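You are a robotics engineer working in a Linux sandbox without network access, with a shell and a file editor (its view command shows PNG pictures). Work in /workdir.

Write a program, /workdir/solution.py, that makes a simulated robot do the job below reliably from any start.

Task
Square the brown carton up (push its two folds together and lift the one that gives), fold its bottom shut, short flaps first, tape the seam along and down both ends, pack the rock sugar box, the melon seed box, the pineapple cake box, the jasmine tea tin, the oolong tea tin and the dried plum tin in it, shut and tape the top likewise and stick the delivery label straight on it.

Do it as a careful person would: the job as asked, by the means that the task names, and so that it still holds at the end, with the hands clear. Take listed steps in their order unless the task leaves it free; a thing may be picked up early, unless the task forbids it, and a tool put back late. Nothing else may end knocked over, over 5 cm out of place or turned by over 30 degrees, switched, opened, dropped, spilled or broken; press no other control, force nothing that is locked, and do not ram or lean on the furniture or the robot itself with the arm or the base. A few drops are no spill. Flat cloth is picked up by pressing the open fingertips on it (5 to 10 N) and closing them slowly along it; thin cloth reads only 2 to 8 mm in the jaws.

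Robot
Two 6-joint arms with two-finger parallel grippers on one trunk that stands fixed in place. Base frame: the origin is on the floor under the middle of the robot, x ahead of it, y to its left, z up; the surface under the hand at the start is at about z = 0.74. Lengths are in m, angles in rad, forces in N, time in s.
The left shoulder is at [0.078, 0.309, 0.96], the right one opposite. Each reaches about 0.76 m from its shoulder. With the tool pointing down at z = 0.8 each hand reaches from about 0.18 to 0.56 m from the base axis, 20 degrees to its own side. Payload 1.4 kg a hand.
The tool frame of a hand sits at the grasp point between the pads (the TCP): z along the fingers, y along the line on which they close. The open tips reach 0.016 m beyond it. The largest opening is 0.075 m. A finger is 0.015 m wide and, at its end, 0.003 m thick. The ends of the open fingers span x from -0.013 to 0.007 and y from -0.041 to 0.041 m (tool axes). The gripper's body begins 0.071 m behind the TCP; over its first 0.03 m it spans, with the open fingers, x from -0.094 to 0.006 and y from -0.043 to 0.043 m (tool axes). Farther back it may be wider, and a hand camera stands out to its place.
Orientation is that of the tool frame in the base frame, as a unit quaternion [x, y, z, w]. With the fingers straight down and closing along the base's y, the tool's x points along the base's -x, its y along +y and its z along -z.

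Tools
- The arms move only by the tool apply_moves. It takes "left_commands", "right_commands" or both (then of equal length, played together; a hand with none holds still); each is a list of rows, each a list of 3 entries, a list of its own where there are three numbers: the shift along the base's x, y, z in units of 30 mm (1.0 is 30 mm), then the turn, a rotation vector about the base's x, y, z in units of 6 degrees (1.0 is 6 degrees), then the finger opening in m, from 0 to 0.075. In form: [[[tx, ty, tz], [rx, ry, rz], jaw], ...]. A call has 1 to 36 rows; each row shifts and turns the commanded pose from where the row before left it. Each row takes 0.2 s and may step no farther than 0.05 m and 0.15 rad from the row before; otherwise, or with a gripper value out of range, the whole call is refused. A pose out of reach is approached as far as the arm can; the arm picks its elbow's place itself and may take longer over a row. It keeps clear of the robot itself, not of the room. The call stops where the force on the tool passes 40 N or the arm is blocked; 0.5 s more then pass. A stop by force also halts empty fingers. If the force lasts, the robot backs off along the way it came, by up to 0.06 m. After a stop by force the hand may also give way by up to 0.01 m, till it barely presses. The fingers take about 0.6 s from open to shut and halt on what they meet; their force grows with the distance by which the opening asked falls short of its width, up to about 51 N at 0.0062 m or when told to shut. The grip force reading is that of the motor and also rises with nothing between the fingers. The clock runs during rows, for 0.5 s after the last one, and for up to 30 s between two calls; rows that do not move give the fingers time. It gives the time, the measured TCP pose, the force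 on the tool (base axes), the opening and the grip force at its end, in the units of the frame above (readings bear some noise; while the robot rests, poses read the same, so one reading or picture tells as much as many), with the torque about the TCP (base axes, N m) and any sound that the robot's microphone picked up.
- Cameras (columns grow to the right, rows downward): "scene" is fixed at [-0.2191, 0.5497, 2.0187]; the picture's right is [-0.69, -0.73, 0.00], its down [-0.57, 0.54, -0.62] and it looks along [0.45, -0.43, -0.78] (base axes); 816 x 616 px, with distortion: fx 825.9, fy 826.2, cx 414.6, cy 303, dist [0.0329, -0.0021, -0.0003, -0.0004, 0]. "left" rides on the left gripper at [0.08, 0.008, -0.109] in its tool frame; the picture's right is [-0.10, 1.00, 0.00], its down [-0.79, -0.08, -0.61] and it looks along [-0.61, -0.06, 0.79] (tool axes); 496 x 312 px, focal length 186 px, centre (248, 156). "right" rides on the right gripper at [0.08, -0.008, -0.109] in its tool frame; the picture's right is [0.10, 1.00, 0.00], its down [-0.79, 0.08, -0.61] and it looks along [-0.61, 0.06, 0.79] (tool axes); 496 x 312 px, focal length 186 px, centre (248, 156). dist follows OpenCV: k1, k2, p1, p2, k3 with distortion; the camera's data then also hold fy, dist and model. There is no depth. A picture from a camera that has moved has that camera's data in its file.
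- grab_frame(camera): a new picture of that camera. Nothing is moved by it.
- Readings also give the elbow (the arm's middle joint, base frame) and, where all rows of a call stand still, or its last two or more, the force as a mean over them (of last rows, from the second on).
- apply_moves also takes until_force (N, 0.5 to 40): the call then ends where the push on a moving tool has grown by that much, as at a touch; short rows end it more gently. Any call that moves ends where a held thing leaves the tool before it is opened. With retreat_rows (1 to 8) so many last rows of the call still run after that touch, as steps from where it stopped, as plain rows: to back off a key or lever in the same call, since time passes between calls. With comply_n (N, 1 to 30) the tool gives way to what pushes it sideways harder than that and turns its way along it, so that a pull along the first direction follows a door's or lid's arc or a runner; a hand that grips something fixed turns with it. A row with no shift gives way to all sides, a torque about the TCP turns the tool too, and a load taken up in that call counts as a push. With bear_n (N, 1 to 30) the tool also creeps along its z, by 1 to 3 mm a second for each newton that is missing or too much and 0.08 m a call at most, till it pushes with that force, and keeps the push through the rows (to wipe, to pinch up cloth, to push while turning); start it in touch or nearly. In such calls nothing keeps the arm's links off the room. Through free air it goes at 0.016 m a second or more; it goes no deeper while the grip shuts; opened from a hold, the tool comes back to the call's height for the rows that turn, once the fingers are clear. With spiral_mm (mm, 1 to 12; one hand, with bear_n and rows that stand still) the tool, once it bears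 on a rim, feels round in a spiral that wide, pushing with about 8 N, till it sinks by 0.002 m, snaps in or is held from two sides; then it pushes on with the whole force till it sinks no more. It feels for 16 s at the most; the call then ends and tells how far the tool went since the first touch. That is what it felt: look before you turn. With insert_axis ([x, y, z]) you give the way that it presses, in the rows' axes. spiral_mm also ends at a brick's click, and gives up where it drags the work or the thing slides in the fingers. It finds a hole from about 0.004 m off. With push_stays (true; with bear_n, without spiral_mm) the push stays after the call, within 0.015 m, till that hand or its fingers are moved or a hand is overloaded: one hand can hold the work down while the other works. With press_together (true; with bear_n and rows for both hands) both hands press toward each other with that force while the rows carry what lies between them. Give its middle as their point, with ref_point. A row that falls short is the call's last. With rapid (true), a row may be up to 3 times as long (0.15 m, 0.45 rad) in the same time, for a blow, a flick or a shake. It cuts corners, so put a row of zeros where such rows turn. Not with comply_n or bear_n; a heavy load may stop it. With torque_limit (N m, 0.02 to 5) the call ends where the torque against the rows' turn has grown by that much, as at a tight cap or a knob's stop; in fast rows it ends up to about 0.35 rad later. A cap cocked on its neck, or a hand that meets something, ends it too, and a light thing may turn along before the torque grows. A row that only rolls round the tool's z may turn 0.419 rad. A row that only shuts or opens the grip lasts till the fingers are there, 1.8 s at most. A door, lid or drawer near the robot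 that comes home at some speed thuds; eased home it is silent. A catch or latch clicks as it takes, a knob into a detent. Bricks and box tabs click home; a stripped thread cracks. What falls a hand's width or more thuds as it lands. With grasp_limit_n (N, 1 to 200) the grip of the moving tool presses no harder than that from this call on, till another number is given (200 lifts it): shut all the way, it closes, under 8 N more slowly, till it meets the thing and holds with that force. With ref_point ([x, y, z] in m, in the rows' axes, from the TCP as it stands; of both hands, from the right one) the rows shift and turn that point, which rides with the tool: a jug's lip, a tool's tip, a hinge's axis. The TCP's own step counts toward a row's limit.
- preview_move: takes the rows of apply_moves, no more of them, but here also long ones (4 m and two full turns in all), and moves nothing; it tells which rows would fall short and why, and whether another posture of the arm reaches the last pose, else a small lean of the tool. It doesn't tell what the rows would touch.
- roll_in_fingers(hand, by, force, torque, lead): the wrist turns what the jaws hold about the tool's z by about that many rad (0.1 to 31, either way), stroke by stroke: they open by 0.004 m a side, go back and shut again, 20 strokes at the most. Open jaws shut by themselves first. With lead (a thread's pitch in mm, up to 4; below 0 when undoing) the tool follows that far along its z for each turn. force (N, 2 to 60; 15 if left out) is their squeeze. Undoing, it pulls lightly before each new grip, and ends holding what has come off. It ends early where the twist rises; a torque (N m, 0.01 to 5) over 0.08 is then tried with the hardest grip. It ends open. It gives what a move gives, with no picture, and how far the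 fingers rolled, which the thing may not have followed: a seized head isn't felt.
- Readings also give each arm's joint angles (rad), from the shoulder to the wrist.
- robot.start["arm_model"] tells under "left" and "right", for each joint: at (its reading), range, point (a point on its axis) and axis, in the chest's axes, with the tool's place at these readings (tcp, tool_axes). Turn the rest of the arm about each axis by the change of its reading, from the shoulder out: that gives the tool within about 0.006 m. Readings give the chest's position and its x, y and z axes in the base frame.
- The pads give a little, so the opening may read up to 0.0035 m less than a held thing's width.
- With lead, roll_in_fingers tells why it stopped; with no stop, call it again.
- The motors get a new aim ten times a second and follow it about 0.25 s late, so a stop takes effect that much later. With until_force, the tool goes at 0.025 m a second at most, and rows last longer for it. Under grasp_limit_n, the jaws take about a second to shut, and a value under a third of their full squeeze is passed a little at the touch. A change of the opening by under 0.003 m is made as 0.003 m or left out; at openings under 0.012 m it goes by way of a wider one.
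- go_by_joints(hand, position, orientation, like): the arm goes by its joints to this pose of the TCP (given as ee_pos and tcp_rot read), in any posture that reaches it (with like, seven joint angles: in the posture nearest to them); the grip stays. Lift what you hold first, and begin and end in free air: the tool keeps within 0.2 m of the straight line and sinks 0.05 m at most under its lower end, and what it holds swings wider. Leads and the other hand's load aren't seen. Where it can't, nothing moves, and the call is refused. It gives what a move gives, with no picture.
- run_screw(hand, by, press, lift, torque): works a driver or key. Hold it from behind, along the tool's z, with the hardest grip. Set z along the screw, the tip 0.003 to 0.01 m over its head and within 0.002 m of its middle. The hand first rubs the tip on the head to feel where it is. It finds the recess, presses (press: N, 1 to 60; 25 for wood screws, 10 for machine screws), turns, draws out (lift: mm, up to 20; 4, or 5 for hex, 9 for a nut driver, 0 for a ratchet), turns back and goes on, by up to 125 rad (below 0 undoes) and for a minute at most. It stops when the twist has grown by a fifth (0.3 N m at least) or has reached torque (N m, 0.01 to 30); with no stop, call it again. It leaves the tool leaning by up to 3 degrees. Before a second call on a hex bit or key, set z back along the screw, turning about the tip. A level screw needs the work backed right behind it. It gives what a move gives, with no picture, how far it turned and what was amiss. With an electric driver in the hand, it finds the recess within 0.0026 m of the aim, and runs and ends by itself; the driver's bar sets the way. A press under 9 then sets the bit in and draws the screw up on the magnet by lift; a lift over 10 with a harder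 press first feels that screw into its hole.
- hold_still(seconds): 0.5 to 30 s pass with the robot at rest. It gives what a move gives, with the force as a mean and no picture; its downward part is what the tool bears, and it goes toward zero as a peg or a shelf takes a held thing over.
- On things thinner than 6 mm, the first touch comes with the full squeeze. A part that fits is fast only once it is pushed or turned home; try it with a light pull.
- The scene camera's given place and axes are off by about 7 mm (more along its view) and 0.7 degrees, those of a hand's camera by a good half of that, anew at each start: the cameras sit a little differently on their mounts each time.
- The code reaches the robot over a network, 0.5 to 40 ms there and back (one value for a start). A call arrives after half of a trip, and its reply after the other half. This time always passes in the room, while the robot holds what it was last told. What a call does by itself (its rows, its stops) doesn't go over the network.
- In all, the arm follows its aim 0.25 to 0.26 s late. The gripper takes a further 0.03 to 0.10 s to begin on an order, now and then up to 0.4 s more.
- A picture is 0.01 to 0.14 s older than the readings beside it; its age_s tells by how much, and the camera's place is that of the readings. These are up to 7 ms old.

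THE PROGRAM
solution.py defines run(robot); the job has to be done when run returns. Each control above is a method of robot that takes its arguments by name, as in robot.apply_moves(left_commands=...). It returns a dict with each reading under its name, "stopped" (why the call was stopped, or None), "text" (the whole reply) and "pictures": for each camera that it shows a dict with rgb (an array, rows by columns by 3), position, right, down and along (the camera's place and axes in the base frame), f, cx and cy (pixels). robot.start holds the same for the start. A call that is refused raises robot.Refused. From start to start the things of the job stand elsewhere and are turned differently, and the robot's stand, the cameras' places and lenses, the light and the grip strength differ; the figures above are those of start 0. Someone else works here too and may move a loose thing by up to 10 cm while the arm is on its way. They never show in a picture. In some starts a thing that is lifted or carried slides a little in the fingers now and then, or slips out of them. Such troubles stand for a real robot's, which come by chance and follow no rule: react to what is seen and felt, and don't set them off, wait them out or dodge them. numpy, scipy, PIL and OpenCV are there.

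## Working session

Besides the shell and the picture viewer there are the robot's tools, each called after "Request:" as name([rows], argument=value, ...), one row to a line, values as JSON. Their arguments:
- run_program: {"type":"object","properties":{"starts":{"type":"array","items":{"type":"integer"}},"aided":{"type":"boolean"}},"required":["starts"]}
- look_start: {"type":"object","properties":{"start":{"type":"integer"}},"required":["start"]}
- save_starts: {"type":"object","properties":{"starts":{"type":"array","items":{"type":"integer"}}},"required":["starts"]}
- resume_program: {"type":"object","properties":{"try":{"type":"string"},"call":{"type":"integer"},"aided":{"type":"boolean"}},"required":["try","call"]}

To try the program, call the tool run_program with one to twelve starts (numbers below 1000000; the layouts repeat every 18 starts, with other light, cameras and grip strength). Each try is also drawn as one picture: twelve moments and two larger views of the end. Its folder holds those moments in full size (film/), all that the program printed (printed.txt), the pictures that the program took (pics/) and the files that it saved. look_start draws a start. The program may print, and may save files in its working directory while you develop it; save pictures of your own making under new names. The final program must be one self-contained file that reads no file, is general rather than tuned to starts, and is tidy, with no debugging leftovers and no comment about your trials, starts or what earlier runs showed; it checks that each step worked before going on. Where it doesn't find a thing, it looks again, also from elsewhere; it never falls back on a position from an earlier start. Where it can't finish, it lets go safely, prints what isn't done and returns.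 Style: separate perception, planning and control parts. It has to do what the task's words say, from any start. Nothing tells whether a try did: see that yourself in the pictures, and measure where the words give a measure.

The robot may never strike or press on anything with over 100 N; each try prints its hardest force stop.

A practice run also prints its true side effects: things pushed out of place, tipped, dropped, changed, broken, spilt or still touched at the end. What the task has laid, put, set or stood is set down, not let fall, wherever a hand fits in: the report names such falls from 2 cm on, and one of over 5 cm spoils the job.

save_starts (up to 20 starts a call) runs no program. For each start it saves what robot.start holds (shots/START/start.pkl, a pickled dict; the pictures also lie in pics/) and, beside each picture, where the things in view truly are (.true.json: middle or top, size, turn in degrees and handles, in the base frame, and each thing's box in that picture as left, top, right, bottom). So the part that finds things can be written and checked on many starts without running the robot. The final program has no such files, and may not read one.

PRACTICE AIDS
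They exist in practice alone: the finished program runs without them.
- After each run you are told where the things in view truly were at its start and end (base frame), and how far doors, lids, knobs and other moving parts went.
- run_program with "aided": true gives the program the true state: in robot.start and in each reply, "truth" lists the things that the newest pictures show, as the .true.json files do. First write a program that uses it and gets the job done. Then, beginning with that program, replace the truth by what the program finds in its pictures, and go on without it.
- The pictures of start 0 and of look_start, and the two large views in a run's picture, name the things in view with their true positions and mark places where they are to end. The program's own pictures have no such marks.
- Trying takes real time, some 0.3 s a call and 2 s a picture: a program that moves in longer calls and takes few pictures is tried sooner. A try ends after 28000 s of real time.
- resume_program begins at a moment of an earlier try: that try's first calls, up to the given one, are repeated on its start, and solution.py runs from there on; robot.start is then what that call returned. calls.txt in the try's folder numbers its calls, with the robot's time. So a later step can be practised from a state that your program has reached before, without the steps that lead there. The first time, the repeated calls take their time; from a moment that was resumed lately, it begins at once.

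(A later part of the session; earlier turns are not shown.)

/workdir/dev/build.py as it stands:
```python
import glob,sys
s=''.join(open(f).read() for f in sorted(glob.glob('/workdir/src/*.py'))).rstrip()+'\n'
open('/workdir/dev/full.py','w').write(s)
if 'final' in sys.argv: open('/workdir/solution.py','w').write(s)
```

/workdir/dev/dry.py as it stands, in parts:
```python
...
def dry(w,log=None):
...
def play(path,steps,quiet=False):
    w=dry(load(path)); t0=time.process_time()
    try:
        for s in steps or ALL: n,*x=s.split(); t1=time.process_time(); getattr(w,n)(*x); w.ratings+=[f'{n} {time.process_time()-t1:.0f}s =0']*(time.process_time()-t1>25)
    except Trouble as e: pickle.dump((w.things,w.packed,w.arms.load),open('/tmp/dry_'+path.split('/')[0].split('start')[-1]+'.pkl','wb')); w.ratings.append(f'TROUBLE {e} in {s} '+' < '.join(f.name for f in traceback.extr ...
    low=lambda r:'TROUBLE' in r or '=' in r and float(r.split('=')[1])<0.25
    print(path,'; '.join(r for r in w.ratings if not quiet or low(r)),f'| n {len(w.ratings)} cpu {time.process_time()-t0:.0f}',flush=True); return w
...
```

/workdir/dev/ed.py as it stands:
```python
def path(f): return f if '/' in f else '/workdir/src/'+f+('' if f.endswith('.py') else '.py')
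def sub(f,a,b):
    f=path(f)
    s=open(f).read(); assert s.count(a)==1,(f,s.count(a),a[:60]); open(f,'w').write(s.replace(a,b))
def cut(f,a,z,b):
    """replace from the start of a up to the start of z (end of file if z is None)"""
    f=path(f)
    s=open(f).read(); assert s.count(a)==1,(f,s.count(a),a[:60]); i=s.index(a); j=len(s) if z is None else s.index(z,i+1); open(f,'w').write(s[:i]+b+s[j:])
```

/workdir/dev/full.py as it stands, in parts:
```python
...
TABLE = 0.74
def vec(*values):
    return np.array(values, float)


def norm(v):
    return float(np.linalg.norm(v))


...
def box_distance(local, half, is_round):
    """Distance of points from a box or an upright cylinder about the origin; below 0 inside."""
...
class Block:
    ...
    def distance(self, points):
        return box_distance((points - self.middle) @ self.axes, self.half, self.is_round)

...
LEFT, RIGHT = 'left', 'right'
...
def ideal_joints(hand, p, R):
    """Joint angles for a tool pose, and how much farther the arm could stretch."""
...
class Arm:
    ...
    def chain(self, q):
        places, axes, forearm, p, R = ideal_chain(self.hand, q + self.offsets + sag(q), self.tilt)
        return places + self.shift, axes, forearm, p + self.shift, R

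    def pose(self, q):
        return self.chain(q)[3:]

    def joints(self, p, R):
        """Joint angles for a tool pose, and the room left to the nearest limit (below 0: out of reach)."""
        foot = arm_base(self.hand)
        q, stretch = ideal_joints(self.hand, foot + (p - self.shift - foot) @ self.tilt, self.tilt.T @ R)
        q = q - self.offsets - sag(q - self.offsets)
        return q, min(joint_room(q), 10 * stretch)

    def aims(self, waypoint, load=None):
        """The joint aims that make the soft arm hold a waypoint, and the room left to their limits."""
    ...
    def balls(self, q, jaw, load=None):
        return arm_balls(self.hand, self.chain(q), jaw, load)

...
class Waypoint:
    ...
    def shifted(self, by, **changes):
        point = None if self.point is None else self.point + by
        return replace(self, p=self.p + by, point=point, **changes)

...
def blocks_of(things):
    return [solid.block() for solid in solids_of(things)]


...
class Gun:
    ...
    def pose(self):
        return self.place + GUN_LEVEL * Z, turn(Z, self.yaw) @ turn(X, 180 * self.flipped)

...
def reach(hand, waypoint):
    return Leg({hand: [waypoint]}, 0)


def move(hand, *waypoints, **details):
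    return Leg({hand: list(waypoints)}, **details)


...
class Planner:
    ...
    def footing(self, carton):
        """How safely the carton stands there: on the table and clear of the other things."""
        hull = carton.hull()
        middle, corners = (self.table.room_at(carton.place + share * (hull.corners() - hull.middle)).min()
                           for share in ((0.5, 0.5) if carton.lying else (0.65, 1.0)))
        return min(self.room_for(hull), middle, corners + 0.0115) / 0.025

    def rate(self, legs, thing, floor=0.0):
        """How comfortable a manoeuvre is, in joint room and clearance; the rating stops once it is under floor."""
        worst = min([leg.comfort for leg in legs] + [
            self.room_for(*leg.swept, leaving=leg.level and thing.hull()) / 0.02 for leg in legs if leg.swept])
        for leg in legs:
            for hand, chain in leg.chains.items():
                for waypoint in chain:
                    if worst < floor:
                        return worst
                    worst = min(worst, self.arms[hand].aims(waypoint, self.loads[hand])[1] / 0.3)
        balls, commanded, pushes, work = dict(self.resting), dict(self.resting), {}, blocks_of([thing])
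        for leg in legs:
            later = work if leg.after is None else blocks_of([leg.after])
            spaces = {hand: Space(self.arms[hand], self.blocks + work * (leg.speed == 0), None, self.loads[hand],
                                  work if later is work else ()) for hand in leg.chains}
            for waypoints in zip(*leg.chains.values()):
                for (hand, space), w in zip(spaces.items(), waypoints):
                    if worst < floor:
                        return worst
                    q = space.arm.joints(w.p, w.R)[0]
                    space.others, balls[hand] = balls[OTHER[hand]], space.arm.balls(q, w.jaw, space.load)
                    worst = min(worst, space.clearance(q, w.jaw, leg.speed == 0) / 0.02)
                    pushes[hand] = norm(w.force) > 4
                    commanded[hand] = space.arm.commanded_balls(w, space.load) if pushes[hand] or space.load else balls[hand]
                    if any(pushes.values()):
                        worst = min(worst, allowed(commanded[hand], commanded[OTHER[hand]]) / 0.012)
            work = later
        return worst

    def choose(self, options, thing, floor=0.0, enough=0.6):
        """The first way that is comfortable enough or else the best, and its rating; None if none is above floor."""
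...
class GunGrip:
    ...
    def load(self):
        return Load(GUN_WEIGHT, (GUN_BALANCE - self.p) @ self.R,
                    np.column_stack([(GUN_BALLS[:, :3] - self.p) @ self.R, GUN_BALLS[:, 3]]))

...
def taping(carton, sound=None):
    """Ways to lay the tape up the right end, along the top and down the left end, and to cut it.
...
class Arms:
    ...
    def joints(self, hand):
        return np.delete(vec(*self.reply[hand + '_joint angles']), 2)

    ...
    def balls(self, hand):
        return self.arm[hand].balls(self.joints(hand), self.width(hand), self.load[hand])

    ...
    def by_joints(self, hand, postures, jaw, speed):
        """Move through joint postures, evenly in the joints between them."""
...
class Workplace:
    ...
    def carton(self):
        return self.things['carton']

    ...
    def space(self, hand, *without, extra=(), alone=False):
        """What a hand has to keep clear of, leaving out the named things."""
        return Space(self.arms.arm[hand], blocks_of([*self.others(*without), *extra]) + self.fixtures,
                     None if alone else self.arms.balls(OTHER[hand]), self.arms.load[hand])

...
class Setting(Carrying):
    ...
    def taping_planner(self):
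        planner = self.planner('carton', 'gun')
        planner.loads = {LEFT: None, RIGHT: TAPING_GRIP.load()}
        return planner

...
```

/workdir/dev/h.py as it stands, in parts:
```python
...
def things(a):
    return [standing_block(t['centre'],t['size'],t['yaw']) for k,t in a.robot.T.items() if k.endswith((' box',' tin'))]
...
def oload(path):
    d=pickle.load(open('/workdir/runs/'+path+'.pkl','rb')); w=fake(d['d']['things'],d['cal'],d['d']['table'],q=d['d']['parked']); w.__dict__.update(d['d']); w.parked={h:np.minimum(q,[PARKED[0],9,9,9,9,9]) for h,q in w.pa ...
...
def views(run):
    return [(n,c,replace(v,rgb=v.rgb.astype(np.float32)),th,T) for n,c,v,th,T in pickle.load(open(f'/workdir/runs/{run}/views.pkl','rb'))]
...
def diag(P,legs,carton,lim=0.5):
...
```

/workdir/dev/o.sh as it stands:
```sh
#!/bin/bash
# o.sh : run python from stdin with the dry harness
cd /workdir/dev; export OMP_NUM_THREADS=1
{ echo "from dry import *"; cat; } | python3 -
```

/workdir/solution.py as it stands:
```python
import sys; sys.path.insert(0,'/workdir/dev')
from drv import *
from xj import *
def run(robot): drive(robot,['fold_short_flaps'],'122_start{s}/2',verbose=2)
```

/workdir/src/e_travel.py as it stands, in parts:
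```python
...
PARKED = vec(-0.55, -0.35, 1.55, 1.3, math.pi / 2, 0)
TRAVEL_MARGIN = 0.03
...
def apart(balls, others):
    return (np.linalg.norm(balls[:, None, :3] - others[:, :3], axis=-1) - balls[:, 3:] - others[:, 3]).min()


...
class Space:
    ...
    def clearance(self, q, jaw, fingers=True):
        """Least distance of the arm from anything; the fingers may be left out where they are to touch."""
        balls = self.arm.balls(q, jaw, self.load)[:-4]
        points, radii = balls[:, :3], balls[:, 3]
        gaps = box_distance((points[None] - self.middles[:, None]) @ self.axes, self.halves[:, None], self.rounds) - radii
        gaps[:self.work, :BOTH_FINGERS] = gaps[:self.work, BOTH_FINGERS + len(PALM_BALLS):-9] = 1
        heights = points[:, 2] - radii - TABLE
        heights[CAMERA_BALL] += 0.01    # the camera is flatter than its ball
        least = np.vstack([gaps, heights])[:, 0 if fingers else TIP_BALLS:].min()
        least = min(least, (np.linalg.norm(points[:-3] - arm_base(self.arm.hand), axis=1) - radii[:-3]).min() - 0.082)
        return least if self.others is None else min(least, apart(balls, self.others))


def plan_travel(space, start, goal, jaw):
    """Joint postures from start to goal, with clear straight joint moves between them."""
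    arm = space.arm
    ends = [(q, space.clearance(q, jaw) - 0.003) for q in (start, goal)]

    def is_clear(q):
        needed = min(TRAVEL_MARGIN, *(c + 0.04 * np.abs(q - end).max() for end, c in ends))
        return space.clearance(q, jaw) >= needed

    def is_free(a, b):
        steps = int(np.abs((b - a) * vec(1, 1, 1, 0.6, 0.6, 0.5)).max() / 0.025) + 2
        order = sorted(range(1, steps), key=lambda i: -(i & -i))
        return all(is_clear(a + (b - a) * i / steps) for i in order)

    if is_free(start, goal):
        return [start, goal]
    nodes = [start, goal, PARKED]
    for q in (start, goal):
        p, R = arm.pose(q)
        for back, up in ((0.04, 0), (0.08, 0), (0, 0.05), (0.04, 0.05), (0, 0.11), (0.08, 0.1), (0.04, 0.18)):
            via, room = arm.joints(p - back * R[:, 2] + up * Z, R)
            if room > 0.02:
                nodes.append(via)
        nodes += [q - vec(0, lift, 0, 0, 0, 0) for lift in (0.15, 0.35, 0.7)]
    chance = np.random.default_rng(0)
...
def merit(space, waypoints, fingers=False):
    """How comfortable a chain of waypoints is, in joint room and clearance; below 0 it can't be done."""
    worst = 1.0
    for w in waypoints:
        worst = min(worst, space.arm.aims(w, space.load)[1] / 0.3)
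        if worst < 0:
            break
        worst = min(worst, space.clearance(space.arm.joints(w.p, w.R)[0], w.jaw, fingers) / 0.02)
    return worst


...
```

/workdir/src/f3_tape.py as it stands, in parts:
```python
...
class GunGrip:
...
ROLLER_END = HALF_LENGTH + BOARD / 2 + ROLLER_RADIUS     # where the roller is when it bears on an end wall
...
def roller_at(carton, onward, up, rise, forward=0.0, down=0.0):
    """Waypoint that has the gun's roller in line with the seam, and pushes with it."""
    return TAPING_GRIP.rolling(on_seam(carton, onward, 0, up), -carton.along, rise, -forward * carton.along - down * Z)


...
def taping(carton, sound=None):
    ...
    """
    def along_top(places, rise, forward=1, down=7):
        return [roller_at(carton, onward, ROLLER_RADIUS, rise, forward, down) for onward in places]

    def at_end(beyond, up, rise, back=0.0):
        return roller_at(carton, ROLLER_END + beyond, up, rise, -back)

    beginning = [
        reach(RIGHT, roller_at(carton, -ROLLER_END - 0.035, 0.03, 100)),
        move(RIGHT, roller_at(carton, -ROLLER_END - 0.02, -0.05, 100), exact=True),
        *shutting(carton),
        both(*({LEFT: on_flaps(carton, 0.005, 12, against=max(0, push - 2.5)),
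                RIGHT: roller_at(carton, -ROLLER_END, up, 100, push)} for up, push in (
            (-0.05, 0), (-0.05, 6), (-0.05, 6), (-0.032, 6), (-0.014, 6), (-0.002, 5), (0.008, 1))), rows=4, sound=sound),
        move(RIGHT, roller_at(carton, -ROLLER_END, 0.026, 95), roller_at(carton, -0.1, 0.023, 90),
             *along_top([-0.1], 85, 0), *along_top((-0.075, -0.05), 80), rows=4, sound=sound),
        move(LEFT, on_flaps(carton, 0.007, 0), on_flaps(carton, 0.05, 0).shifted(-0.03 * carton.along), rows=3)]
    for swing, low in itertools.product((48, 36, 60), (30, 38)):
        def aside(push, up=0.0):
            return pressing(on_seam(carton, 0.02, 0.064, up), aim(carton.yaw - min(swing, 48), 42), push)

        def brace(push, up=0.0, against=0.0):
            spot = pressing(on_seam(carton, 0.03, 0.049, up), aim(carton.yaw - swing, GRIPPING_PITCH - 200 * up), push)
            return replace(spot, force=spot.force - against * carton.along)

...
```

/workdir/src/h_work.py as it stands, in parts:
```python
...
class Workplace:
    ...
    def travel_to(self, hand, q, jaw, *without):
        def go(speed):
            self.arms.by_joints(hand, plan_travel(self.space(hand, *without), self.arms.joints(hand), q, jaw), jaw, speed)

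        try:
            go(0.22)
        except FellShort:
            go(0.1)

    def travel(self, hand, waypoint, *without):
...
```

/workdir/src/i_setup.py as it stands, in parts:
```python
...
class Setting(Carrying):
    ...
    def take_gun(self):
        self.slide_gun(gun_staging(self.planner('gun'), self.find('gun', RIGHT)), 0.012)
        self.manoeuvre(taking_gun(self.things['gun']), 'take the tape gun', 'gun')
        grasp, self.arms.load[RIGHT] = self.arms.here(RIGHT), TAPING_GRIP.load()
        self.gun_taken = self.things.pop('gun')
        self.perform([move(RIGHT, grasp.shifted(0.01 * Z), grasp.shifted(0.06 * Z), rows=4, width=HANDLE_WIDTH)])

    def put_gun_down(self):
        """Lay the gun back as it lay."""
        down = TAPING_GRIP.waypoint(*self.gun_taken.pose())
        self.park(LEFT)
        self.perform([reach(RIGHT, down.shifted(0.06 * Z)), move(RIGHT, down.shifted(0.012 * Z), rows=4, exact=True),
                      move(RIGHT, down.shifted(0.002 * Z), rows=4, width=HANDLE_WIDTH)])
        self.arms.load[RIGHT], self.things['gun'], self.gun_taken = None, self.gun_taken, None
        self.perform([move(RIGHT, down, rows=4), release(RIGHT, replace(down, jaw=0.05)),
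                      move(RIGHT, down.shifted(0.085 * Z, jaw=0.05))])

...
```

View /workdir/v/a.png

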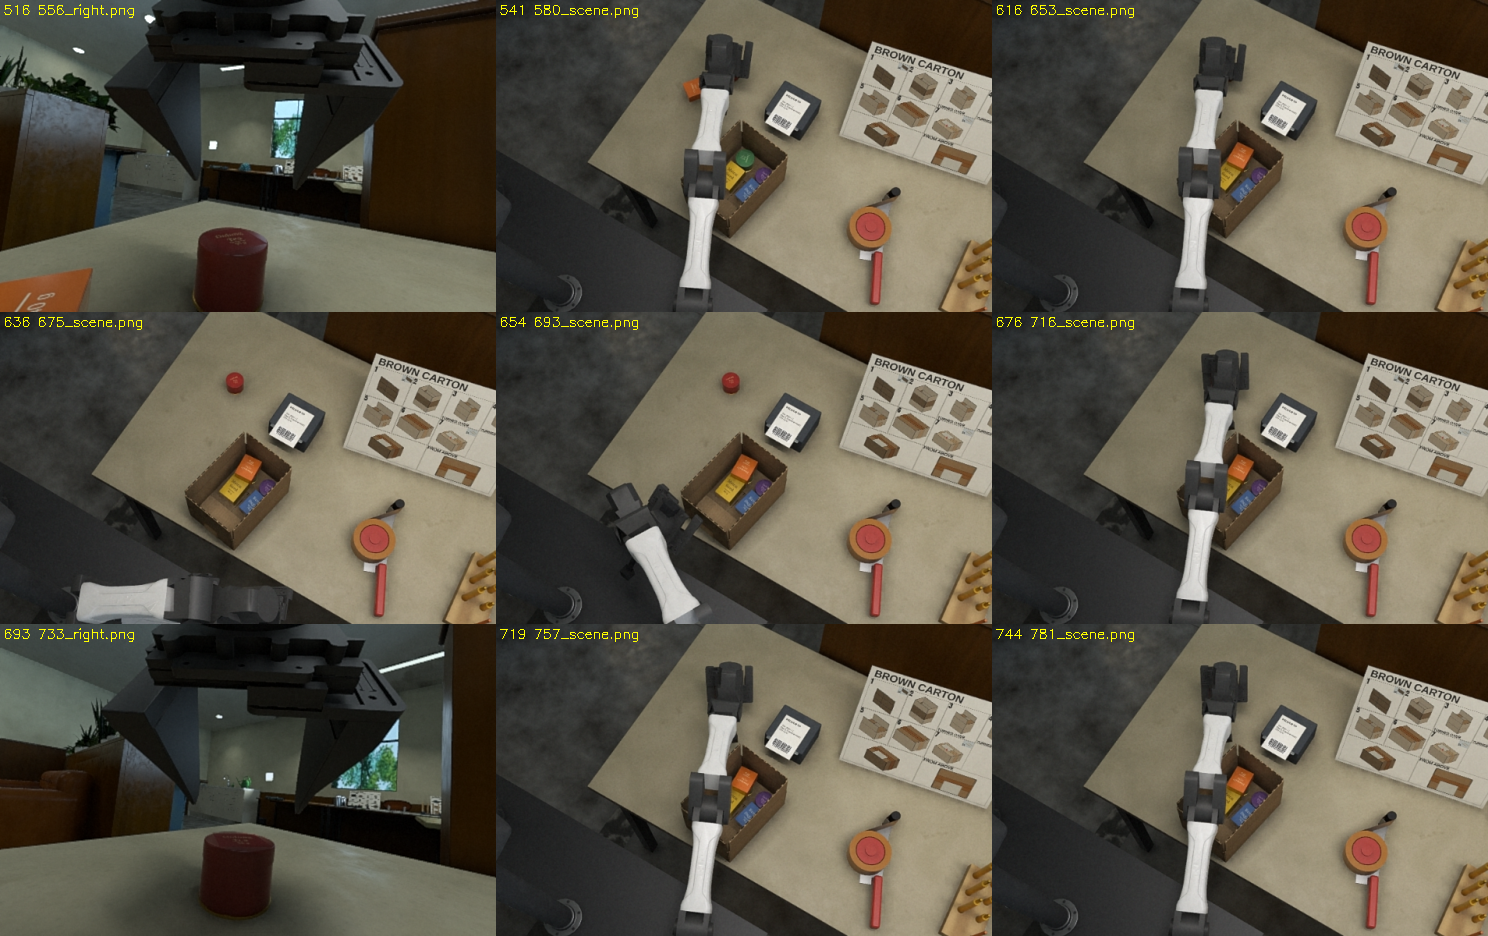

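```bash
cd /workdir; grep -n "def watch" -A10 dev/h.py; dev/o.sh <<'E'
w=dry(oload('122_start81/5')); w.things['carton']=replace(w.carton,place=vec(0.407,-0.197,TABLE),yaw=-12.)
arm=w.arms.arm[RIGHT]
D=lambda P:(np.min([k.distance(np.array(P)) for k in blocks_of([w.carton])],axis=0)*1e3).round()
for n,c,v,th,T in views('122_start81'):
    if c=='right' and 510<n<800:
        q=np.array(th[RIGHT] if isinstance(th,dict) else th); q=np.delete(q,2) if len(q)==7 else q
        p,R=arm.pose(q)
        if p[0]<0.6: continue
        for down in (0,0.03,0.06):
          q=arm.joints(p-down*Z,R)[0]
          (_,sh,el,bend,wr,_),ax,fo,_,_=arm.chain(q); root=el+0.06*fo[:,2]
          print(n,p.round(3),round(np.degrees(np.arcsin(-R[2,2]))),np.degrees(q).round(),'upper',D([sh+(el-sh)*t for t in np.linspace(0.3,1,8)]).min(),'hull',D([el+(bend-el)*t for t in np.linspace(0,1,9)]).min(),'fore',D([root+(bend-root)*t for t in np.linspace(0,1,9)]).min(), T.get('oolong tea tin',{}).get('centre'))
E
```

```text
61:def watch(w):
62-    """keep every view with the things as then believed"""
63-    w.eyes.seen=[]; shoot=w.eyes.shoot
64-    def sh(c):
65-        s=shoot(c); v=w.eyes.calibration.view(s)
66-        w.eyes.seen.append((w.arms.robot.n,c,replace(v,rgb=v.rgb.astype(np.float16)),dict(w.things),dict(w.arms.robot.T))); del w.eyes.seen[:-24]; return s
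67-    w.eyes.shoot=sh
68-def dump(w): pickle.dump(w.eyes.seen,open('views.pkl','wb'))
69-def views(run):
70-    return [(n,c,replace(v,rgb=v.rgb.astype(np.float32)),th,T) for n,c,v,th,T in pickle.load(open(f'/workdir/runs/{run}/views.pkl','rb'))]
71-def session(robot,path,body):
```

```bash
cd /workdir; ls runs/122_start81/pics | grep -E "^(556|579|652|733|756|780)"; dev/o.sh <<'E'
import json,glob
w=dry(oload('122_start81/5')); w.things['carton']=replace(w.carton,place=vec(0.407,-0.197,TABLE),yaw=-12.)
arm=w.arms.arm[RIGHT]; print(oload('122_start81/6').packed)
D=lambda P:(np.min([k.distance(np.array(P)) for k in blocks_of([w.carton])],axis=0)*1e3).round()
for n in (556,579,652,733,756,780):
    f=glob.glob(f'/workdir/runs/122_start81/pics/{n}_right.json')
    if not f: continue
    j=json.load(open(f[0])); 
    C=np.column_stack([j['right'],j['down'],j['along']]); T=np.column_stack([[0.10,1,0],[-0.79,0.08,-0.61],[-0.61,0.06,0.79]])
    R=Rotation.from_matrix(C@np.linalg.inv(T)).as_matrix(); p=np.array(j['position'])-R@vec(0.08,-0.008,-0.109)
    q=ideal_joints(RIGHT,p,R)[0]; p,R=arm.pose(q)
    for down in (0,0.03,0.06):
          q=arm.joints(p-down*Z,R)[0]
          (_,sh,el,bend,wr,_),ax,fo,_,_=arm.chain(q); root=el+0.06*fo[:,2]
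          print(n,p.round(3),round(np.degrees(np.arcsin(-R[2,2]))),np.degrees(q).round(),'upper',D([sh+(el-sh)*t for t in np.linspace(0.3,1,8)]).min(),'hull',D([el+(bend-el)*t for t in np.linspace(0,1,9)]).min(),'fore',D([root+(bend-root)*t for t in np.linspace(0,1,9)]).min())
E
```

```text
556_right.json
556_right.png
579_right.json
579_right.png
652_right.json
652_right.png
733_right.json
733_right.png
756_right.json
756_right.png
780_right.json
780_right.png
[Good(name='jasmine tea tin', colour='green', size=(0.052, 0.052, 0.04), is_round=True, place=array([ 0.486, -0.174,  0.748]), yaw=np.float64(77.99174349527247), rolls=False), Good(name='dried plum tin', colour='purple', size=(0.05, 0.05, 0.034), is_round=True, place=array([ 0.47 , -0.248,  0.748]), yaw=np.float64(77.99174349527247), rolls=False), Good(name='melon seed box', colour='yellow', size=(0.05, 0.068, 0.038), is_round=False, place=array([ 0.426, -0.161,  0.748]), yaw=np.float64(77.99174349527247), rolls=False), Good(name='rock sugar box', colour='blue', size=(0.048, 0.066, 0.036), is_round=False, place=array([ 0.41 , -0.235,  0.748]), yaw=np.float64(77.99174349527247), rolls=False), Good(name='pineapple cake box', colour='orange', size=(0.05, 0.062, 0.03), is_round=False, place=array([ 0.486, -0.173,  0.788]), yaw=np.float64(78.07817409156672), rolls=False), Good(name='oolong tea tin', colour='red', size=(0.052, 0.052, 0.04), is_round=True, place=array([ 0.471, -0.248,  0.782]), yaw=np.float64(77.98604504616611), rolls=False)]
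556 [ 0.706 -0.008  0.833] 35 [26. 71. 40.  9. 96.  8.] upper 104.0 hull 103.0 fore 117.0
556 [ 0.706 -0.008  0.833] 35 [26. 73. 43.  4. 96.  8.] upper 97.0 hull 81.0 fore 94.0
556 [ 0.706 -0.008  0.833] 35 [26. 76. 43.  1. 96.  8.] upper 87.0 hull 59.0 fore 74.0
579 [ 0.706 -0.01   0.831] 35 [25. 71. 41.  9. 95.  8.] upper 104.0 hull 102.0 fore 115.0
579 [ 0.706 -0.01   0.831] 35 [25. 73. 43.  4. 95.  8.] upper 96.0 hull 80.0 fore 93.0
579 [ 0.706 -0.01   0.831] 35 [25. 76. 44.  0. 95.  8.] upper 86.0 hull 57.0 fore 73.0
652 [ 0.698 -0.006  0.82 ] 36 [26. 70. 44.  7. 95.  8.] upper 106.0 hull 98.0 fore 110.0
652 [ 0.698 -0.006  0.82 ] 36 [26. 73. 45.  3. 95.  8.] upper 97.0 hull 76.0 fore 89.0
652 [ 0.698 -0.006  0.82 ] 36 [26. 76. 46. -1. 95.  8.] upper 87.0 hull 53.0 fore 69.0
733 [ 0.712 -0.003  0.815] 34 [22. 75. 36.  8. 78. -4.] upper 88.0 hull 79.0 fore 89.0
733 [ 0.712 -0.003  0.815] 34 [22. 78. 38.  4. 78. -4.] upper 79.0 hull 55.0 fore 66.0
733 [ 0.712 -0.003  0.815] 34 [22. 82. 38.  1. 78. -4.] upper 68.0 hull 33.0 fore 46.0
756 [ 0.702 -0.01   0.816] 37 [23. 72. 42.  8. 83. -0.] upper 100.0 hull 90.0 fore 98.0
756 [ 0.702 -0.01   0.816] 37 [23. 74. 44.  4. 83. -0.] upper 92.0 hull 66.0 fore 75.0
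756 [ 0.702 -0.01   0.816] 37 [23. 78. 44.  0. 83. -0.] upper 81.0 hull 43.0 fore 55.0
780 [ 0.7   -0.006  0.818] 36 [24. 71. 44.  6. 84.  0.] upper 103.0 hull 91.0 fore 99.0
780 [ 0.7   -0.006  0.818] 36 [24. 73. 45.  2. 84.  0.] upper 95.0 hull 68.0 fore 76.0
780 [ 0.7   -0.006  0.818] 36 [24. 77. 45. -1. 84.  0.] upper 84.0 hull 45.0 fore 57.0
```

```bash
cd /workdir; for s in 79 80 81 83 84 85 86 87 88 89 90; do grep -E "^   [56] .* (B 9[0-9] [0-9]+ [89][0-9] [89][0-9]).*r e" runs/122_start$s/log.txt | grep -E "T (90 90 (89|90) (89|90)|-?[0-9] -?[0-9] )" | sed -E "s/^   ([56]) \[.*\] (y-?[0-9]+) .* T +(-?[0-9]+).* r e/$s \1 \2 T\3 e/" | tr '\n' ' '; echo; done; dev/o.sh <<'E'
w=dry(oload('122_start88/8')); c=w.carton; print(c)
P=w.taping_planner(); legs,r=P.choose(taping(c),c,-1); print(r); diag(P,legs,c,0.6)
for i in (5,6):
  for x in legs[i].chains[RIGHT]: print(i,np.degrees(w.arms.arm[RIGHT].aims(x,TAPING_GRIP.load())[0]).round())
E
```

```text
80 5 y-46 T0 e[-1  3 -3] F[-2  0 -1] 80 6 y-46 T0 e[ 2 -1 -6] F[ 0  0 -7] 80 6 y-88 T-1 e[ 0 -2  3] F[-1  0  0] 
81 5 y-43 T-0 e[-3  0 -7] F[2 0 0] 81 6 y-43 T-0 e[ 0 -1 -3] F[-1  0 -7] 81 6 y-87 T-1 e[-3  0 -8] F[ 0  0 -1] 
83 5 y-45 T0 e[-2  3 -2] F[2 0 1] 83 6 y-45 T0 e[ 0  1 -7] F[-2  1 -6] 83 6 y-88 T-1 e[1 7 0] F[0 0 0] 
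84 5 y-46 T0 e[-1  2 -9] F[ 2 -2  2] 84 6 y-46 T0 e[ 2  0 -3] F[-2  0 -8] 84 6 y-87 T0 e[ 2  0 -4] F[0 1 0] 

86 5 y-46 T0 e[-4  1 -4] F[1 1 1] 86 6 y-46 T0 e[-2 -1 -5] F[-2  0 -7] 86 6 y-87 T-1 e[-2 -4  3] F[1 0 1] 
87 5 y-45 T0 e[-6 -1 -6] F[-1  0  1] 87 6 y-45 T0 e[-3 -2 -2] F[-1  1 -7] 87 6 y-88 T-1 e[-3 -4  0] F[-1  0  0] 87 5 y-54 T90 e[-6  1 -6] F[ 0  0 -1] 87 6 y-54 T90 e[-2 -3 -3] F[-1  0 -5] 
88 5 y-41 T0 e[ 0  1 -9] F[2 0 0] 88 6 y-41 T0 e[ 2  0 -4] F[ 0  1 -7] 88 6 y-87 T-0 e[ 3 -4 -7] F[0 1 0] 88 5 y-54 T90 e[  1  -2 -14] F[1 0 0] 
89 5 y-47 T-0 e[-4  1 -7] F[ 3 -1  1] 89 6 y-47 T-0 e[-2  1 -6] F[-2  1 -7] 89 6 y-87 T-1 e[-1  1  0] F[ 0  0 -1] 
90 5 y-45 T-0 e[-1  3 -4] F[2 0 1] 90 6 y-45 T-0 e[ 1  1 -1] F[-1  0 -8] 90 6 y-87 T-1 e[ 0 -3  0] F[0 1 0] 90 5 y-55 T90 e[-4 -1 -6] F[1 0 1] 90 6 y-55 T90 e[-2 -5 -3] F[-2  0 -7] 
Carton(place=array([ 0.436, -0.166,  0.74 ]), yaw=np.float64(-55.291417279322715), lying=False, taped=True, shear=np.float64(91.1917224617985), flaps={'left': np.float64(90.00034887497652), 'right': np.float64(89.99646477930708), 'near': np.float64(89.98764492269025), 'far': np.float64(89.99263246593227)})
0.1884976164306912
 leg 11 lefta 0.19 #4 allowed; apart 0.014
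 leg 12 lefta 0.19 #0 allowed; apart 0.014
 leg 13 rightc 0.42 #2 block 24 [0.   0.   0.45] ball 34/55
5 [-17.  18. 116. -34.  36.  -4.]
5 [-16.  19. 118. -27.  29.   4.]
5 [-16.  19. 118. -27.  29.   4.]
5 [-16.  17. 116. -23.  29.   4.]
5 [-16.  15. 113. -19.  29.   4.]
5 [-16.  14. 111. -17.  31.   3.]
5 [-17.  13. 109. -20.  35.  -2.]
6 [-15.   7. 110. -18.  39.  -8.]
6 [-10.   0. 118. -21.  45. -11.]
6 [ -7.  -0. 125. -18.  50. -15.]
6 [  0.  -7. 132. -18.  56. -16.]
6 [  4. -10. 135. -18.  60. -15.]
```

```bash
cd /workdir/dev; python3 - <<'E'
from ed import *
sub('f3_tape.py','''        move(RIGHT, roller_at(carton, -ROLLER_END, 0.026, 95), roller_at(carton, -0.1, 0.023, 90),
             *along_top([-0.1], 85, 0), *along_top((-0.075, -0.05), 80), rows=4, sound=sound),
''','''        move(RIGHT, roller_at(carton, -ROLLER_END, 0.026, 95), rows=4, exact=True),
        move(RIGHT, roller_at(carton, -0.1, 0.025, 90), *along_top([-0.1], 85, 0), *along_top((-0.075, -0.05), 80),
             rows=4, sound=sound),
''')
sub('e_travel.py','''        return least if self.others is None else min(least, apart(balls, self.others))
''','''        return least if self.others is None else min(least, apart(balls, self.others))

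    def headroom(self, q):
        """Least distance of the forearm's underside from anything; it is deeper than it is wide."""
        elbow, bend = self.arm.chain(q)[0][2:4]
        points = elbow + np.outer((0.2, 0.4, 0.6), bend - elbow)
        return box_distance((points[None] - self.middles[:, None]) @ self.axes, self.halves[:, None], self.rounds).min() - 0.06
''')
sub('e_travel.py','''        worst = min(worst, space.clearance(space.arm.joints(w.p, w.R)[0], w.jaw, fingers) / 0.02)
''','''        q = space.arm.joints(w.p, w.R)[0]
        worst = min(worst, space.clearance(q, w.jaw, fingers) / 0.02, space.headroom(q) / 0.02)
''')
E
cd ..; python3 dev/build.py; dev/o.sh <<'E'
play('122_start81/5',['pack'])
w=dry(oload('122_start88/8')); c0=w.carton
P=w.taping_planner()
for yaw in (-38,-46,-55,-62):
    print('yaw',yaw,' y=',*[f'{y:5.2f}' for y in np.arange(-0.26,-0.05,0.03)])
    for x in np.arange(0.37,0.5,0.03):
        print(f'   x {x:.2f}  ',*[f"{max(-0.99,P.choose(taping(c),c,-1)[1]):5.2f}{'*' if P.footing(c)<0.1 else ' '}"[:6] for y in np.arange(-0.26,-0.05,0.03) for c in [replace(c0,place=vec(x,y,TABLE),yaw=yaw)]])
c=replace(c0,place=vec(0.43,-0.17,TABLE),yaw=-46); legs,r=P.choose(taping(c),c,-1); diag(P,legs,c,0.5)
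E
```

```text
122_start81/5 move carton@.37,-.14,-92=1.0; r jasmine>; r dried>; r melon>; l rock; r rock>; l pineapple; r pineapple>; l oolong; r oolong> | n 10 cpu 4
yaw -38  y= -0.26 -0.23 -0.20 -0.17 -0.14 -0.11 -0.08 -0.05
   x 0.37   -0.99  -0.99  -0.99  -0.99  -0.99  -0.99  -0.99  -0.99 
   x 0.40   -0.99  -0.99  -0.99  -0.99  -0.99  -0.99  -0.99  -0.99 
   x 0.43   -0.99  -0.99* -0.99  -0.68  -0.80  -0.83  -0.83  -0.76 
   x 0.46   -0.99* -0.99* -0.63* -0.98* -0.95* -0.95  -0.95  -0.71 
   x 0.49   -0.99* -0.99* -0.48* -0.99* -0.99* -0.99* -0.99  -0.99 
yaw -46  y= -0.26 -0.23 -0.20 -0.17 -0.14 -0.11 -0.08 -0.05
   x 0.37   -0.99  -0.99  -0.99  -0.99  -0.99  -0.99  -0.99  -0.99 
   x 0.40   -0.99  -0.85  -0.85  -0.85  -0.85  -0.85  -0.85  -0.85 
   x 0.43   -0.99  -0.49  -0.49  -0.49  -0.49  -0.72  -0.59  -0.49 
   x 0.46   -0.98  -0.06*  0.54*  0.06* -0.85* -0.95  -0.95  -0.92 
   x 0.49   -0.99* -0.78* -0.16* -0.99* -0.99* -0.99* -0.99  -0.99 
yaw -55  y= -0.26 -0.23 -0.20 -0.17 -0.14 -0.11 -0.08 -0.05
   x 0.37   -0.99  -0.99  -0.99  -0.99  -0.99  -0.99  -0.99  -0.99 
   x 0.40   -0.68  -0.68  -0.68  -0.68  -0.68  -0.68  -0.99  -0.99 
   x 0.43   -0.69  -0.71   0.30   0.30   0.00  -0.99  -0.99  -0.99 
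   x 0.46   -0.99  -0.75* -0.99* -0.34* -0.99* -0.99* -0.99  -0.99 
   x 0.49   -0.99* -0.99* -0.99* -0.99* -0.99* -0.99* -0.99  -0.99 
yaw -62  y= -0.26 -0.23 -0.20 -0.17 -0.14 -0.11 -0.08 -0.05
   x 0.37   -0.99  -0.99  -0.99  -0.97  -0.99  -0.99  -0.99  -0.99 
   x 0.40   -0.88  -0.85  -0.58  -0.97  -0.99  -0.99  -0.99  -0.99 
   x 0.43   -0.99  -0.99  -0.99  -0.99  -0.99  -0.99  -0.99  -0.99 
   x 0.46   -0.99  -0.99  -0.99* -0.99* -0.99* -0.99* -0.99  -0.99 
   x 0.49   -0.99* -0.99* -0.99* -0.99* -0.99* -0.99* -0.99* -0.99 
 leg 11 rightc 0.19 #3 block 24 [0.   0.   0.45] ball 32/55
 leg 14 rightc -0.49 #2 block 24 [0.   0.   0.45] ball 30/55
 leg 14 righta 0.46 #2 allowed; apart 0.100
 leg 15 rightc 0.29 #0 block 24 [0.   0.   0.45] ball 33/55
```

```bash
cd /workdir; cat > dev/gp.py <<'E'
from dry import *
def trace(ck,steps=('tape',)):
    w=dry(oload(ck)); a=w.arms; bj=a.by_joints
    def by(h,qs,jaw,sp):
        if a.load[h] is not None and a.load[h].weight>3:
            out=[]; rows=0
            for u,v in zip(qs,qs[1:]):
                n=max(2,int(np.abs(v-u).max()/0.25))
                for t in np.linspace(0,1,n+1)[bool(out):]:
                    q=u+(v-u)*t; b=a.arm[h].balls(q,0,a.load[h])[BOTH_FINGERS+len(PALM_BALLS):-13]; p,R=a.arm[h].pose(q)
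                    G=R@TAPING_GRIP.R.T; m=b[:6,:3].mean(0)
                    out.append(f'{m[0]*100:.0f},{m[1]*100:.0f} h{((b[:,2]-b[:,3]).min()-TABLE)*100:.0f} t{np.degrees(np.arccos(G[2,2])):.0f}')
                out[-1]+=' |'
            print('  ',*out,sep='  ')
        bj(h,qs,jaw,sp)
    a.by_joints=by
    for s in steps: getattr(w,s)()
    print(ck,w.carton.place.round(2),round(w.carton.yaw),'gun',w.things['gun'].place.round(2),round(w.things['gun'].yaw),'home',w.gun_home.place.round(2),round(w.gun_home.yaw))
    return w
if __name__=='__main__':
    for c in sys.argv[1:]: trace(c)
E
cd dev; OMP_NUM_THREADS=1 python3 gp.py 122_start82/3 122_start85/3 122_start86/3 122_start86/7 122_start90/3
```

```text
    36,-43 h6 t0  36,-43 h8 t4  37,-44 h10 t8 |  40,-41 h14 t21  42,-38 h17 t35  43,-36 h20 t49  44,-35 h23 t62  45,-34 h25 t74  48,-33 h28 t85  50,-31 h30 t94  53,-29 h35 t100 |  56,-30 h27 t95  58,-31 h20 t90 |
    30,-2 h12 t90  30,-4 h23 t107  29,-11 h33 t122 |  32,-11 h30 t118  35,-13 h26 t111  37,-16 h24 t104  38,-19 h22 t95  39,-23 h22 t85  39,-27 h22 t74  39,-31 h22 t63  39,-37 h23 t51  37,-44 h24 t40 |  37,-45 h15 t20  36,-43 h6 t0 |
122_start82/3 [ 0.42 -0.13  0.74] -46 gun [ 0.32 -0.44  0.74] 17 home [ 0.33 -0.45  0.74] 5
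    48,-54 h6 t0  51,-50 h11 t14  52,-45 h16 t29  52,-41 h19 t44  51,-38 h22 t58  52,-36 h25 t72  52,-34 h28 t84  53,-32 h30 t94  54,-29 h35 t101 |  58,-30 h27 t95  60,-31 h20 t90 |
    32,-2 h12 t90  31,-4 h23 t107  29,-11 h34 t124 |  33,-10 h31 t117  38,-11 h28 t108  41,-13 h25 t98  45,-17 h23 t87  47,-22 h23 t74  50,-28 h22 t61  51,-35 h22 t48  51,-44 h22 t34  49,-55 h21 t20 |  49,-55 h13 t10  48,-54 h6 t0 |
122_start85/3 [ 0.44 -0.13  0.74] -46 gun [ 0.45 -0.56  0.74] 22 home [ 0.45 -0.6   0.74] -14
    39,-52 h6 t0  43,-49 h10 t14  45,-46 h14 t29  46,-42 h18 t44  47,-40 h21 t58  48,-38 h24 t71  49,-36 h27 t83  51,-34 h29 t93  53,-30 h34 t100 |  56,-31 h27 t95  58,-32 h20 t90 |
    30,-3 h12 t90  30,-6 h22 t106  29,-12 h32 t122 |  32,-13 h30 t117  35,-14 h28 t111  38,-17 h26 t103  40,-21 h25 t95  42,-25 h25 t85  43,-30 h26 t74  43,-36 h26 t63  42,-44 h28 t51  39,-52 h29 t40 |  40,-54 h17 t20  39,-52 h6 t0 |
122_start86/3 [ 0.42 -0.15  0.74] -46 gun [ 0.36 -0.54  0.74] 15 home [ 0.36 -0.55  0.74] 3
    39,-52 h6 t0  42,-49 h9 t12  43,-46 h12 t25  44,-44 h13 t37  44,-43 h14 t50  45,-42 h15 t62  47,-42 h17 t73  50,-42 h17 t82  54,-41 h18 t90 |  56,-40 h15 t90  57,-39 h12 t90 |
    34,-6 h5 t90  34,-6 h16 t106  33,-10 h27 t121 |  37,-11 h23 t115  41,-14 h20 t107  44,-18 h17 t97  45,-22 h15 t86  46,-27 h15 t74  46,-32 h15 t61  45,-38 h15 t48  44,-46 h16 t34  41,-54 h17 t20 |  40,-54 h12 t10  39,-52 h6 t0 |
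122_start86/7 [ 0.44 -0.19  0.74] -55 gun [ 0.36 -0.54  0.74] 15 home [ 0.36 -0.55  0.74] 3
    46,-57 h6 t0  48,-52 h10 t12  49,-48 h14 t25  50,-44 h17 t37  49,-41 h19 t50  50,-39 h21 t62  51,-37 h23 t73  53,-36 h23 t82  56,-33 h25 t90 |  57,-32 h22 t90  58,-31 h20 t90 |
    30,-2 h12 t90  30,-4 h23 t107  29,-11 h33 t122 |  33,-10 h30 t116  37,-11 h27 t107  41,-13 h25 t98  44,-17 h23 t86  47,-23 h22 t74  49,-29 h22 t61  50,-37 h22 t48  50,-47 h21 t34  47,-58 h21 t20 |  46,-58 h13 t10  46,-57 h6 t0 |
122_start90/3 [ 0.42 -0.13  0.74] -46 gun [ 0.42 -0.59  0.74] 17 home [ 0.43 -0.6   0.74] 5
```

```bash
cd /workdir/dev; python3 - <<'E'
from ed import *
cut('e_travel.py','def plan_travel(space, start, goal, jaw):','    nodes = [start, goal, PARKED]','''def way_checks(space, start, goal, jaw):
    """Tests for whether a posture and a straight joint move are clear; near its ends, a way may be as tight as they are."""
    ends = [(q, space.clearance(q, jaw) - 0.003) for q in (start, goal)]

    def is_clear(q):
        needed = min(TRAVEL_MARGIN, *(c + 0.04 * np.abs(q - end).max() for end, c in ends))
        return space.clearance(q, jaw) >= needed

    def is_free(a, b):
        steps = int(np.abs((b - a) * vec(1, 1, 1, 0.6, 0.6, 0.5)).max() / 0.025) + 2
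        order = sorted(range(1, steps), key=lambda i: -(i & -i))
        return all(is_clear(a + (b - a) * i / steps) for i in order)

    return is_clear, is_free


def low_way(space, start, goal, jaw):
    """Joint postures from start to goal that keep just clear of what is under the hand; None if there are none."""
    is_clear, is_free = way_checks(space, start, goal, jaw)
    ways = [(0.0, [start])]
    for i, (p, R) in enumerate(map(space.arm.pose, np.linspace(start, goal, 11))):
        sideways = [(0, 0)] if i in (0, 10) else [(0, 0), (0.04, 0), (-0.04, 0), (0, 0.04), (0, -0.04)]
        shifts = [vec(*aside, up) for up in np.arange(-0.16, 0.25, 0.02) for aside in sideways]
        onward = []
        for shift in shifts:
            q, room = space.arm.joints(p + shift, R)
            if room > 0.03 and len(onward) < 24 and is_clear(q):
                longer = sorted(((cost + 2 * shift[2] + norm(q - way[-1]), way) for cost, way in ways), key=lambda pair: pair[0])
                onward += itertools.islice(((cost, way + [q]) for cost, way in longer[:6] if is_free(way[-1], q)), 1)
        ways = onward
    ways.sort(key=lambda pair: pair[0] + norm(goal - pair[1][-1]))
    return next((way + [goal] for _, way in ways if is_free(way[-1], goal)), None)


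def plan_travel(space, start, goal, jaw):
    """Joint postures from start to goal, with clear straight joint moves between them."""
    arm = space.arm
    is_clear, is_free = way_checks(space, start, goal, jaw)
    if is_free(start, goal):
        return [start, goal]
''')
sub('h_work.py','''        def go(speed):
            self.arms.by_joints(hand, plan_travel(self.space(hand, *without), self.arms.joints(hand), q, jaw), jaw, speed)

        try:
            go(0.22)
        except FellShort:
            go(0.1)
''','''        """Go to a posture by a free way; a heavy load is carried low and slowly."""
        def go(speed):
            task = (self.space(hand, *without), self.arms.joints(hand), q, jaw)
            self.arms.by_joints(hand, heavy and low_way(*task) or plan_travel(*task), jaw, speed)

        heavy = self.arms.load[hand] and self.arms.load[hand].weight > 2
        try:
            go(0.12 if heavy else 0.22)
        except FellShort:
            go(0.1)
''')
sub('f3_tape.py','''        reach(RIGHT, roller_at(carton, -ROLLER_END - 0.035, 0.03, 100)),
''','''        reach(RIGHT, roller_at(carton, -ROLLER_END - 0.035, -0.045, 100)),
''')
sub('i_setup.py','''grasp.shifted(0.01 * Z), grasp.shifted(0.06 * Z), rows=4''','''grasp.shifted(0.01 * Z), grasp.shifted(0.03 * Z), rows=4''')
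sub('i_setup.py','''reach(RIGHT, down.shifted(0.06 * Z))''','''reach(RIGHT, down.shifted(0.03 * Z))''')
E
python3 build.py; sed -i 's/n=max(2,int/n=max(1,int/' gp.py; time OMP_NUM_THREADS=1 python3 gp.py 122_start82/3 122_start85/3 122_start86/3 122_start86/7 122_start90/3
```

```text
    36,-43 h3 t0  36,-43 h3 t0 |  38,-41 h5 t10 |  40,-43 h5 t20 |  41,-41 h8 t30 |  42,-39 h15 t40 |  44,-39 h17 t50 |  45,-38 h20 t59 |  48,-38 h23 t68 |  51,-37 h23 t77 |  54,-36 h19 t84 |  58,-31 h12 t90 |  58,-31 h12 t90 |
    30,-2 h12 t90  30,-2 h16 t90 |  34,-1 h21 t84 |  36,-10 h22 t78 |  37,-14 h21 t70 |  37,-22 h22 t62 |  36,-26 h21 t53 |  36,-28 h22 t43 |  36,-31 h22 t33 |  36,-35 h21 t23 |  37,-40 h12 t11 |  36,-43 h3 t0 |  36,-43 h3 t0 |
122_start82/3 [ 0.42 -0.13  0.74] -46 gun [ 0.32 -0.44  0.74] 17 home [ 0.33 -0.45  0.74] 5
    48,-54 h3 t0  48,-54 h3 t0 |  50,-50 h3 t10 |  51,-47 h3 t20 |  51,-43 h5 t30 |  51,-45 h4 t40 |  51,-42 h6 t50 |  52,-41 h11 t59 |  53,-39 h19 t68 |  55,-38 h19 t77 |  57,-37 h9 t84 |  60,-31 h12 t90 |  60,-31 h12 t90 |
    32,-2 h12 t90  32,-2 h12 t90 |  34,0 h17 t87  36,0 h22 t84 |  40,-7 h22 t77 |  42,-11 h22 t70 |  44,-15 h22 t62 |  46,-19 h22 t53 |  47,-24 h21 t43 |  49,-29 h22 t33 |  54,-36 h13 t22 |  54,-45 h5 t11 |  48,-54 h3 t0 |  48,-54 h3 t0 |
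122_start85/3 [ 0.44 -0.13  0.74] -46 gun [ 0.45 -0.56  0.74] 22 home [ 0.45 -0.6   0.74] -14
    39,-52 h3 t0  39,-52 h3 t0 |  42,-49 h3 t10 |  44,-46 h5 t20 |  45,-48 h4 t30 |  45,-45 h5 t40 |  46,-44 h10 t50 |  48,-42 h16 t59 |  49,-41 h21 t68 |  52,-40 h19 t77 |  55,-38 h11 t84 |  58,-32 h12 t90 |  58,-32 h12 t90 |
    30,-3 h12 t90  30,-3 h12 t90 |  32,-2 h16 t88  34,-1 h20 t86  35,-2 h23 t84 |  38,-6 h21 t78 |  39,-15 h22 t70 |  40,-19 h21 t62 |  41,-27 h23 t53 |  41,-31 h21 t43 |  42,-36 h23 t33 |  42,-41 h16 t22 |  42,-48 h4 t11 |  39,-52 h3 t0 |  39,-52 h3 t0 |
122_start86/3 [ 0.42 -0.15  0.74] -46 gun [ 0.36 -0.54  0.74] 15 home [ 0.36 -0.55  0.74] 3
    39,-52 h3 t0  39,-52 h3 t0 |  42,-50 h4 t10 |  43,-51 h3 t20 |  44,-49 h4 t30 |  44,-47 h6 t40 |  45,-46 h10 t50 |  46,-45 h14 t59 |  48,-45 h16 t68 |  50,-44 h15 t77 |  54,-44 h8 t84 |  57,-39 h5 t90 |  57,-39 h5 t90 |
    34,-6 h5 t90  34,-6 h5 t90 |  35,-5 h7 t88  37,-4 h11 t86  38,-5 h15 t84 |  40,-13 h15 t78 |  41,-18 h15 t70 |  41,-22 h14 t62 |  41,-25 h14 t53 |  41,-29 h16 t44 |  42,-33 h16 t33 |  42,-42 h12 t23 |  41,-49 h3 t11 |  39,-52 h3 t0 |  39,-52 h3 t0 |
122_start86/7 [ 0.44 -0.19  0.74] -55 gun [ 0.36 -0.54  0.74] 15 home [ 0.36 -0.55  0.74] 3
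    46,-57 h3 t0  46,-57 h3 t0 |  48,-53 h3 t10 |  49,-49 h3 t20 |  50,-45 h5 t30 |  50,-46 h4 t40 |  50,-44 h4 t50 |  51,-42 h9 t59 |  52,-40 h15 t68 |  58,-35 h16 t77 |  60,-33 h9 t84 |  58,-31 h12 t90 |  58,-31 h12 t90 |
    30,-2 h12 t90  30,-2 h12 t90 |  33,0 h17 t87  35,0 h22 t84 |  39,-7 h22 t78 |  41,-11 h22 t70 |  40,-16 h22 t62 |  41,-20 h22 t53 |  43,-25 h21 t43 |  44,-31 h22 t33 |  53,-38 h11 t22 |  53,-47 h5 t11 |  46,-57 h3 t0 |  46,-57 h3 t0 |
122_start90/3 [ 0.42 -0.13  0.74] -46 gun [ 0.42 -0.59  0.74] 17 home [ 0.43 -0.6   0.74] 5
real	1m49.211s
user	1m44.654s
sys	0m0.097s
```

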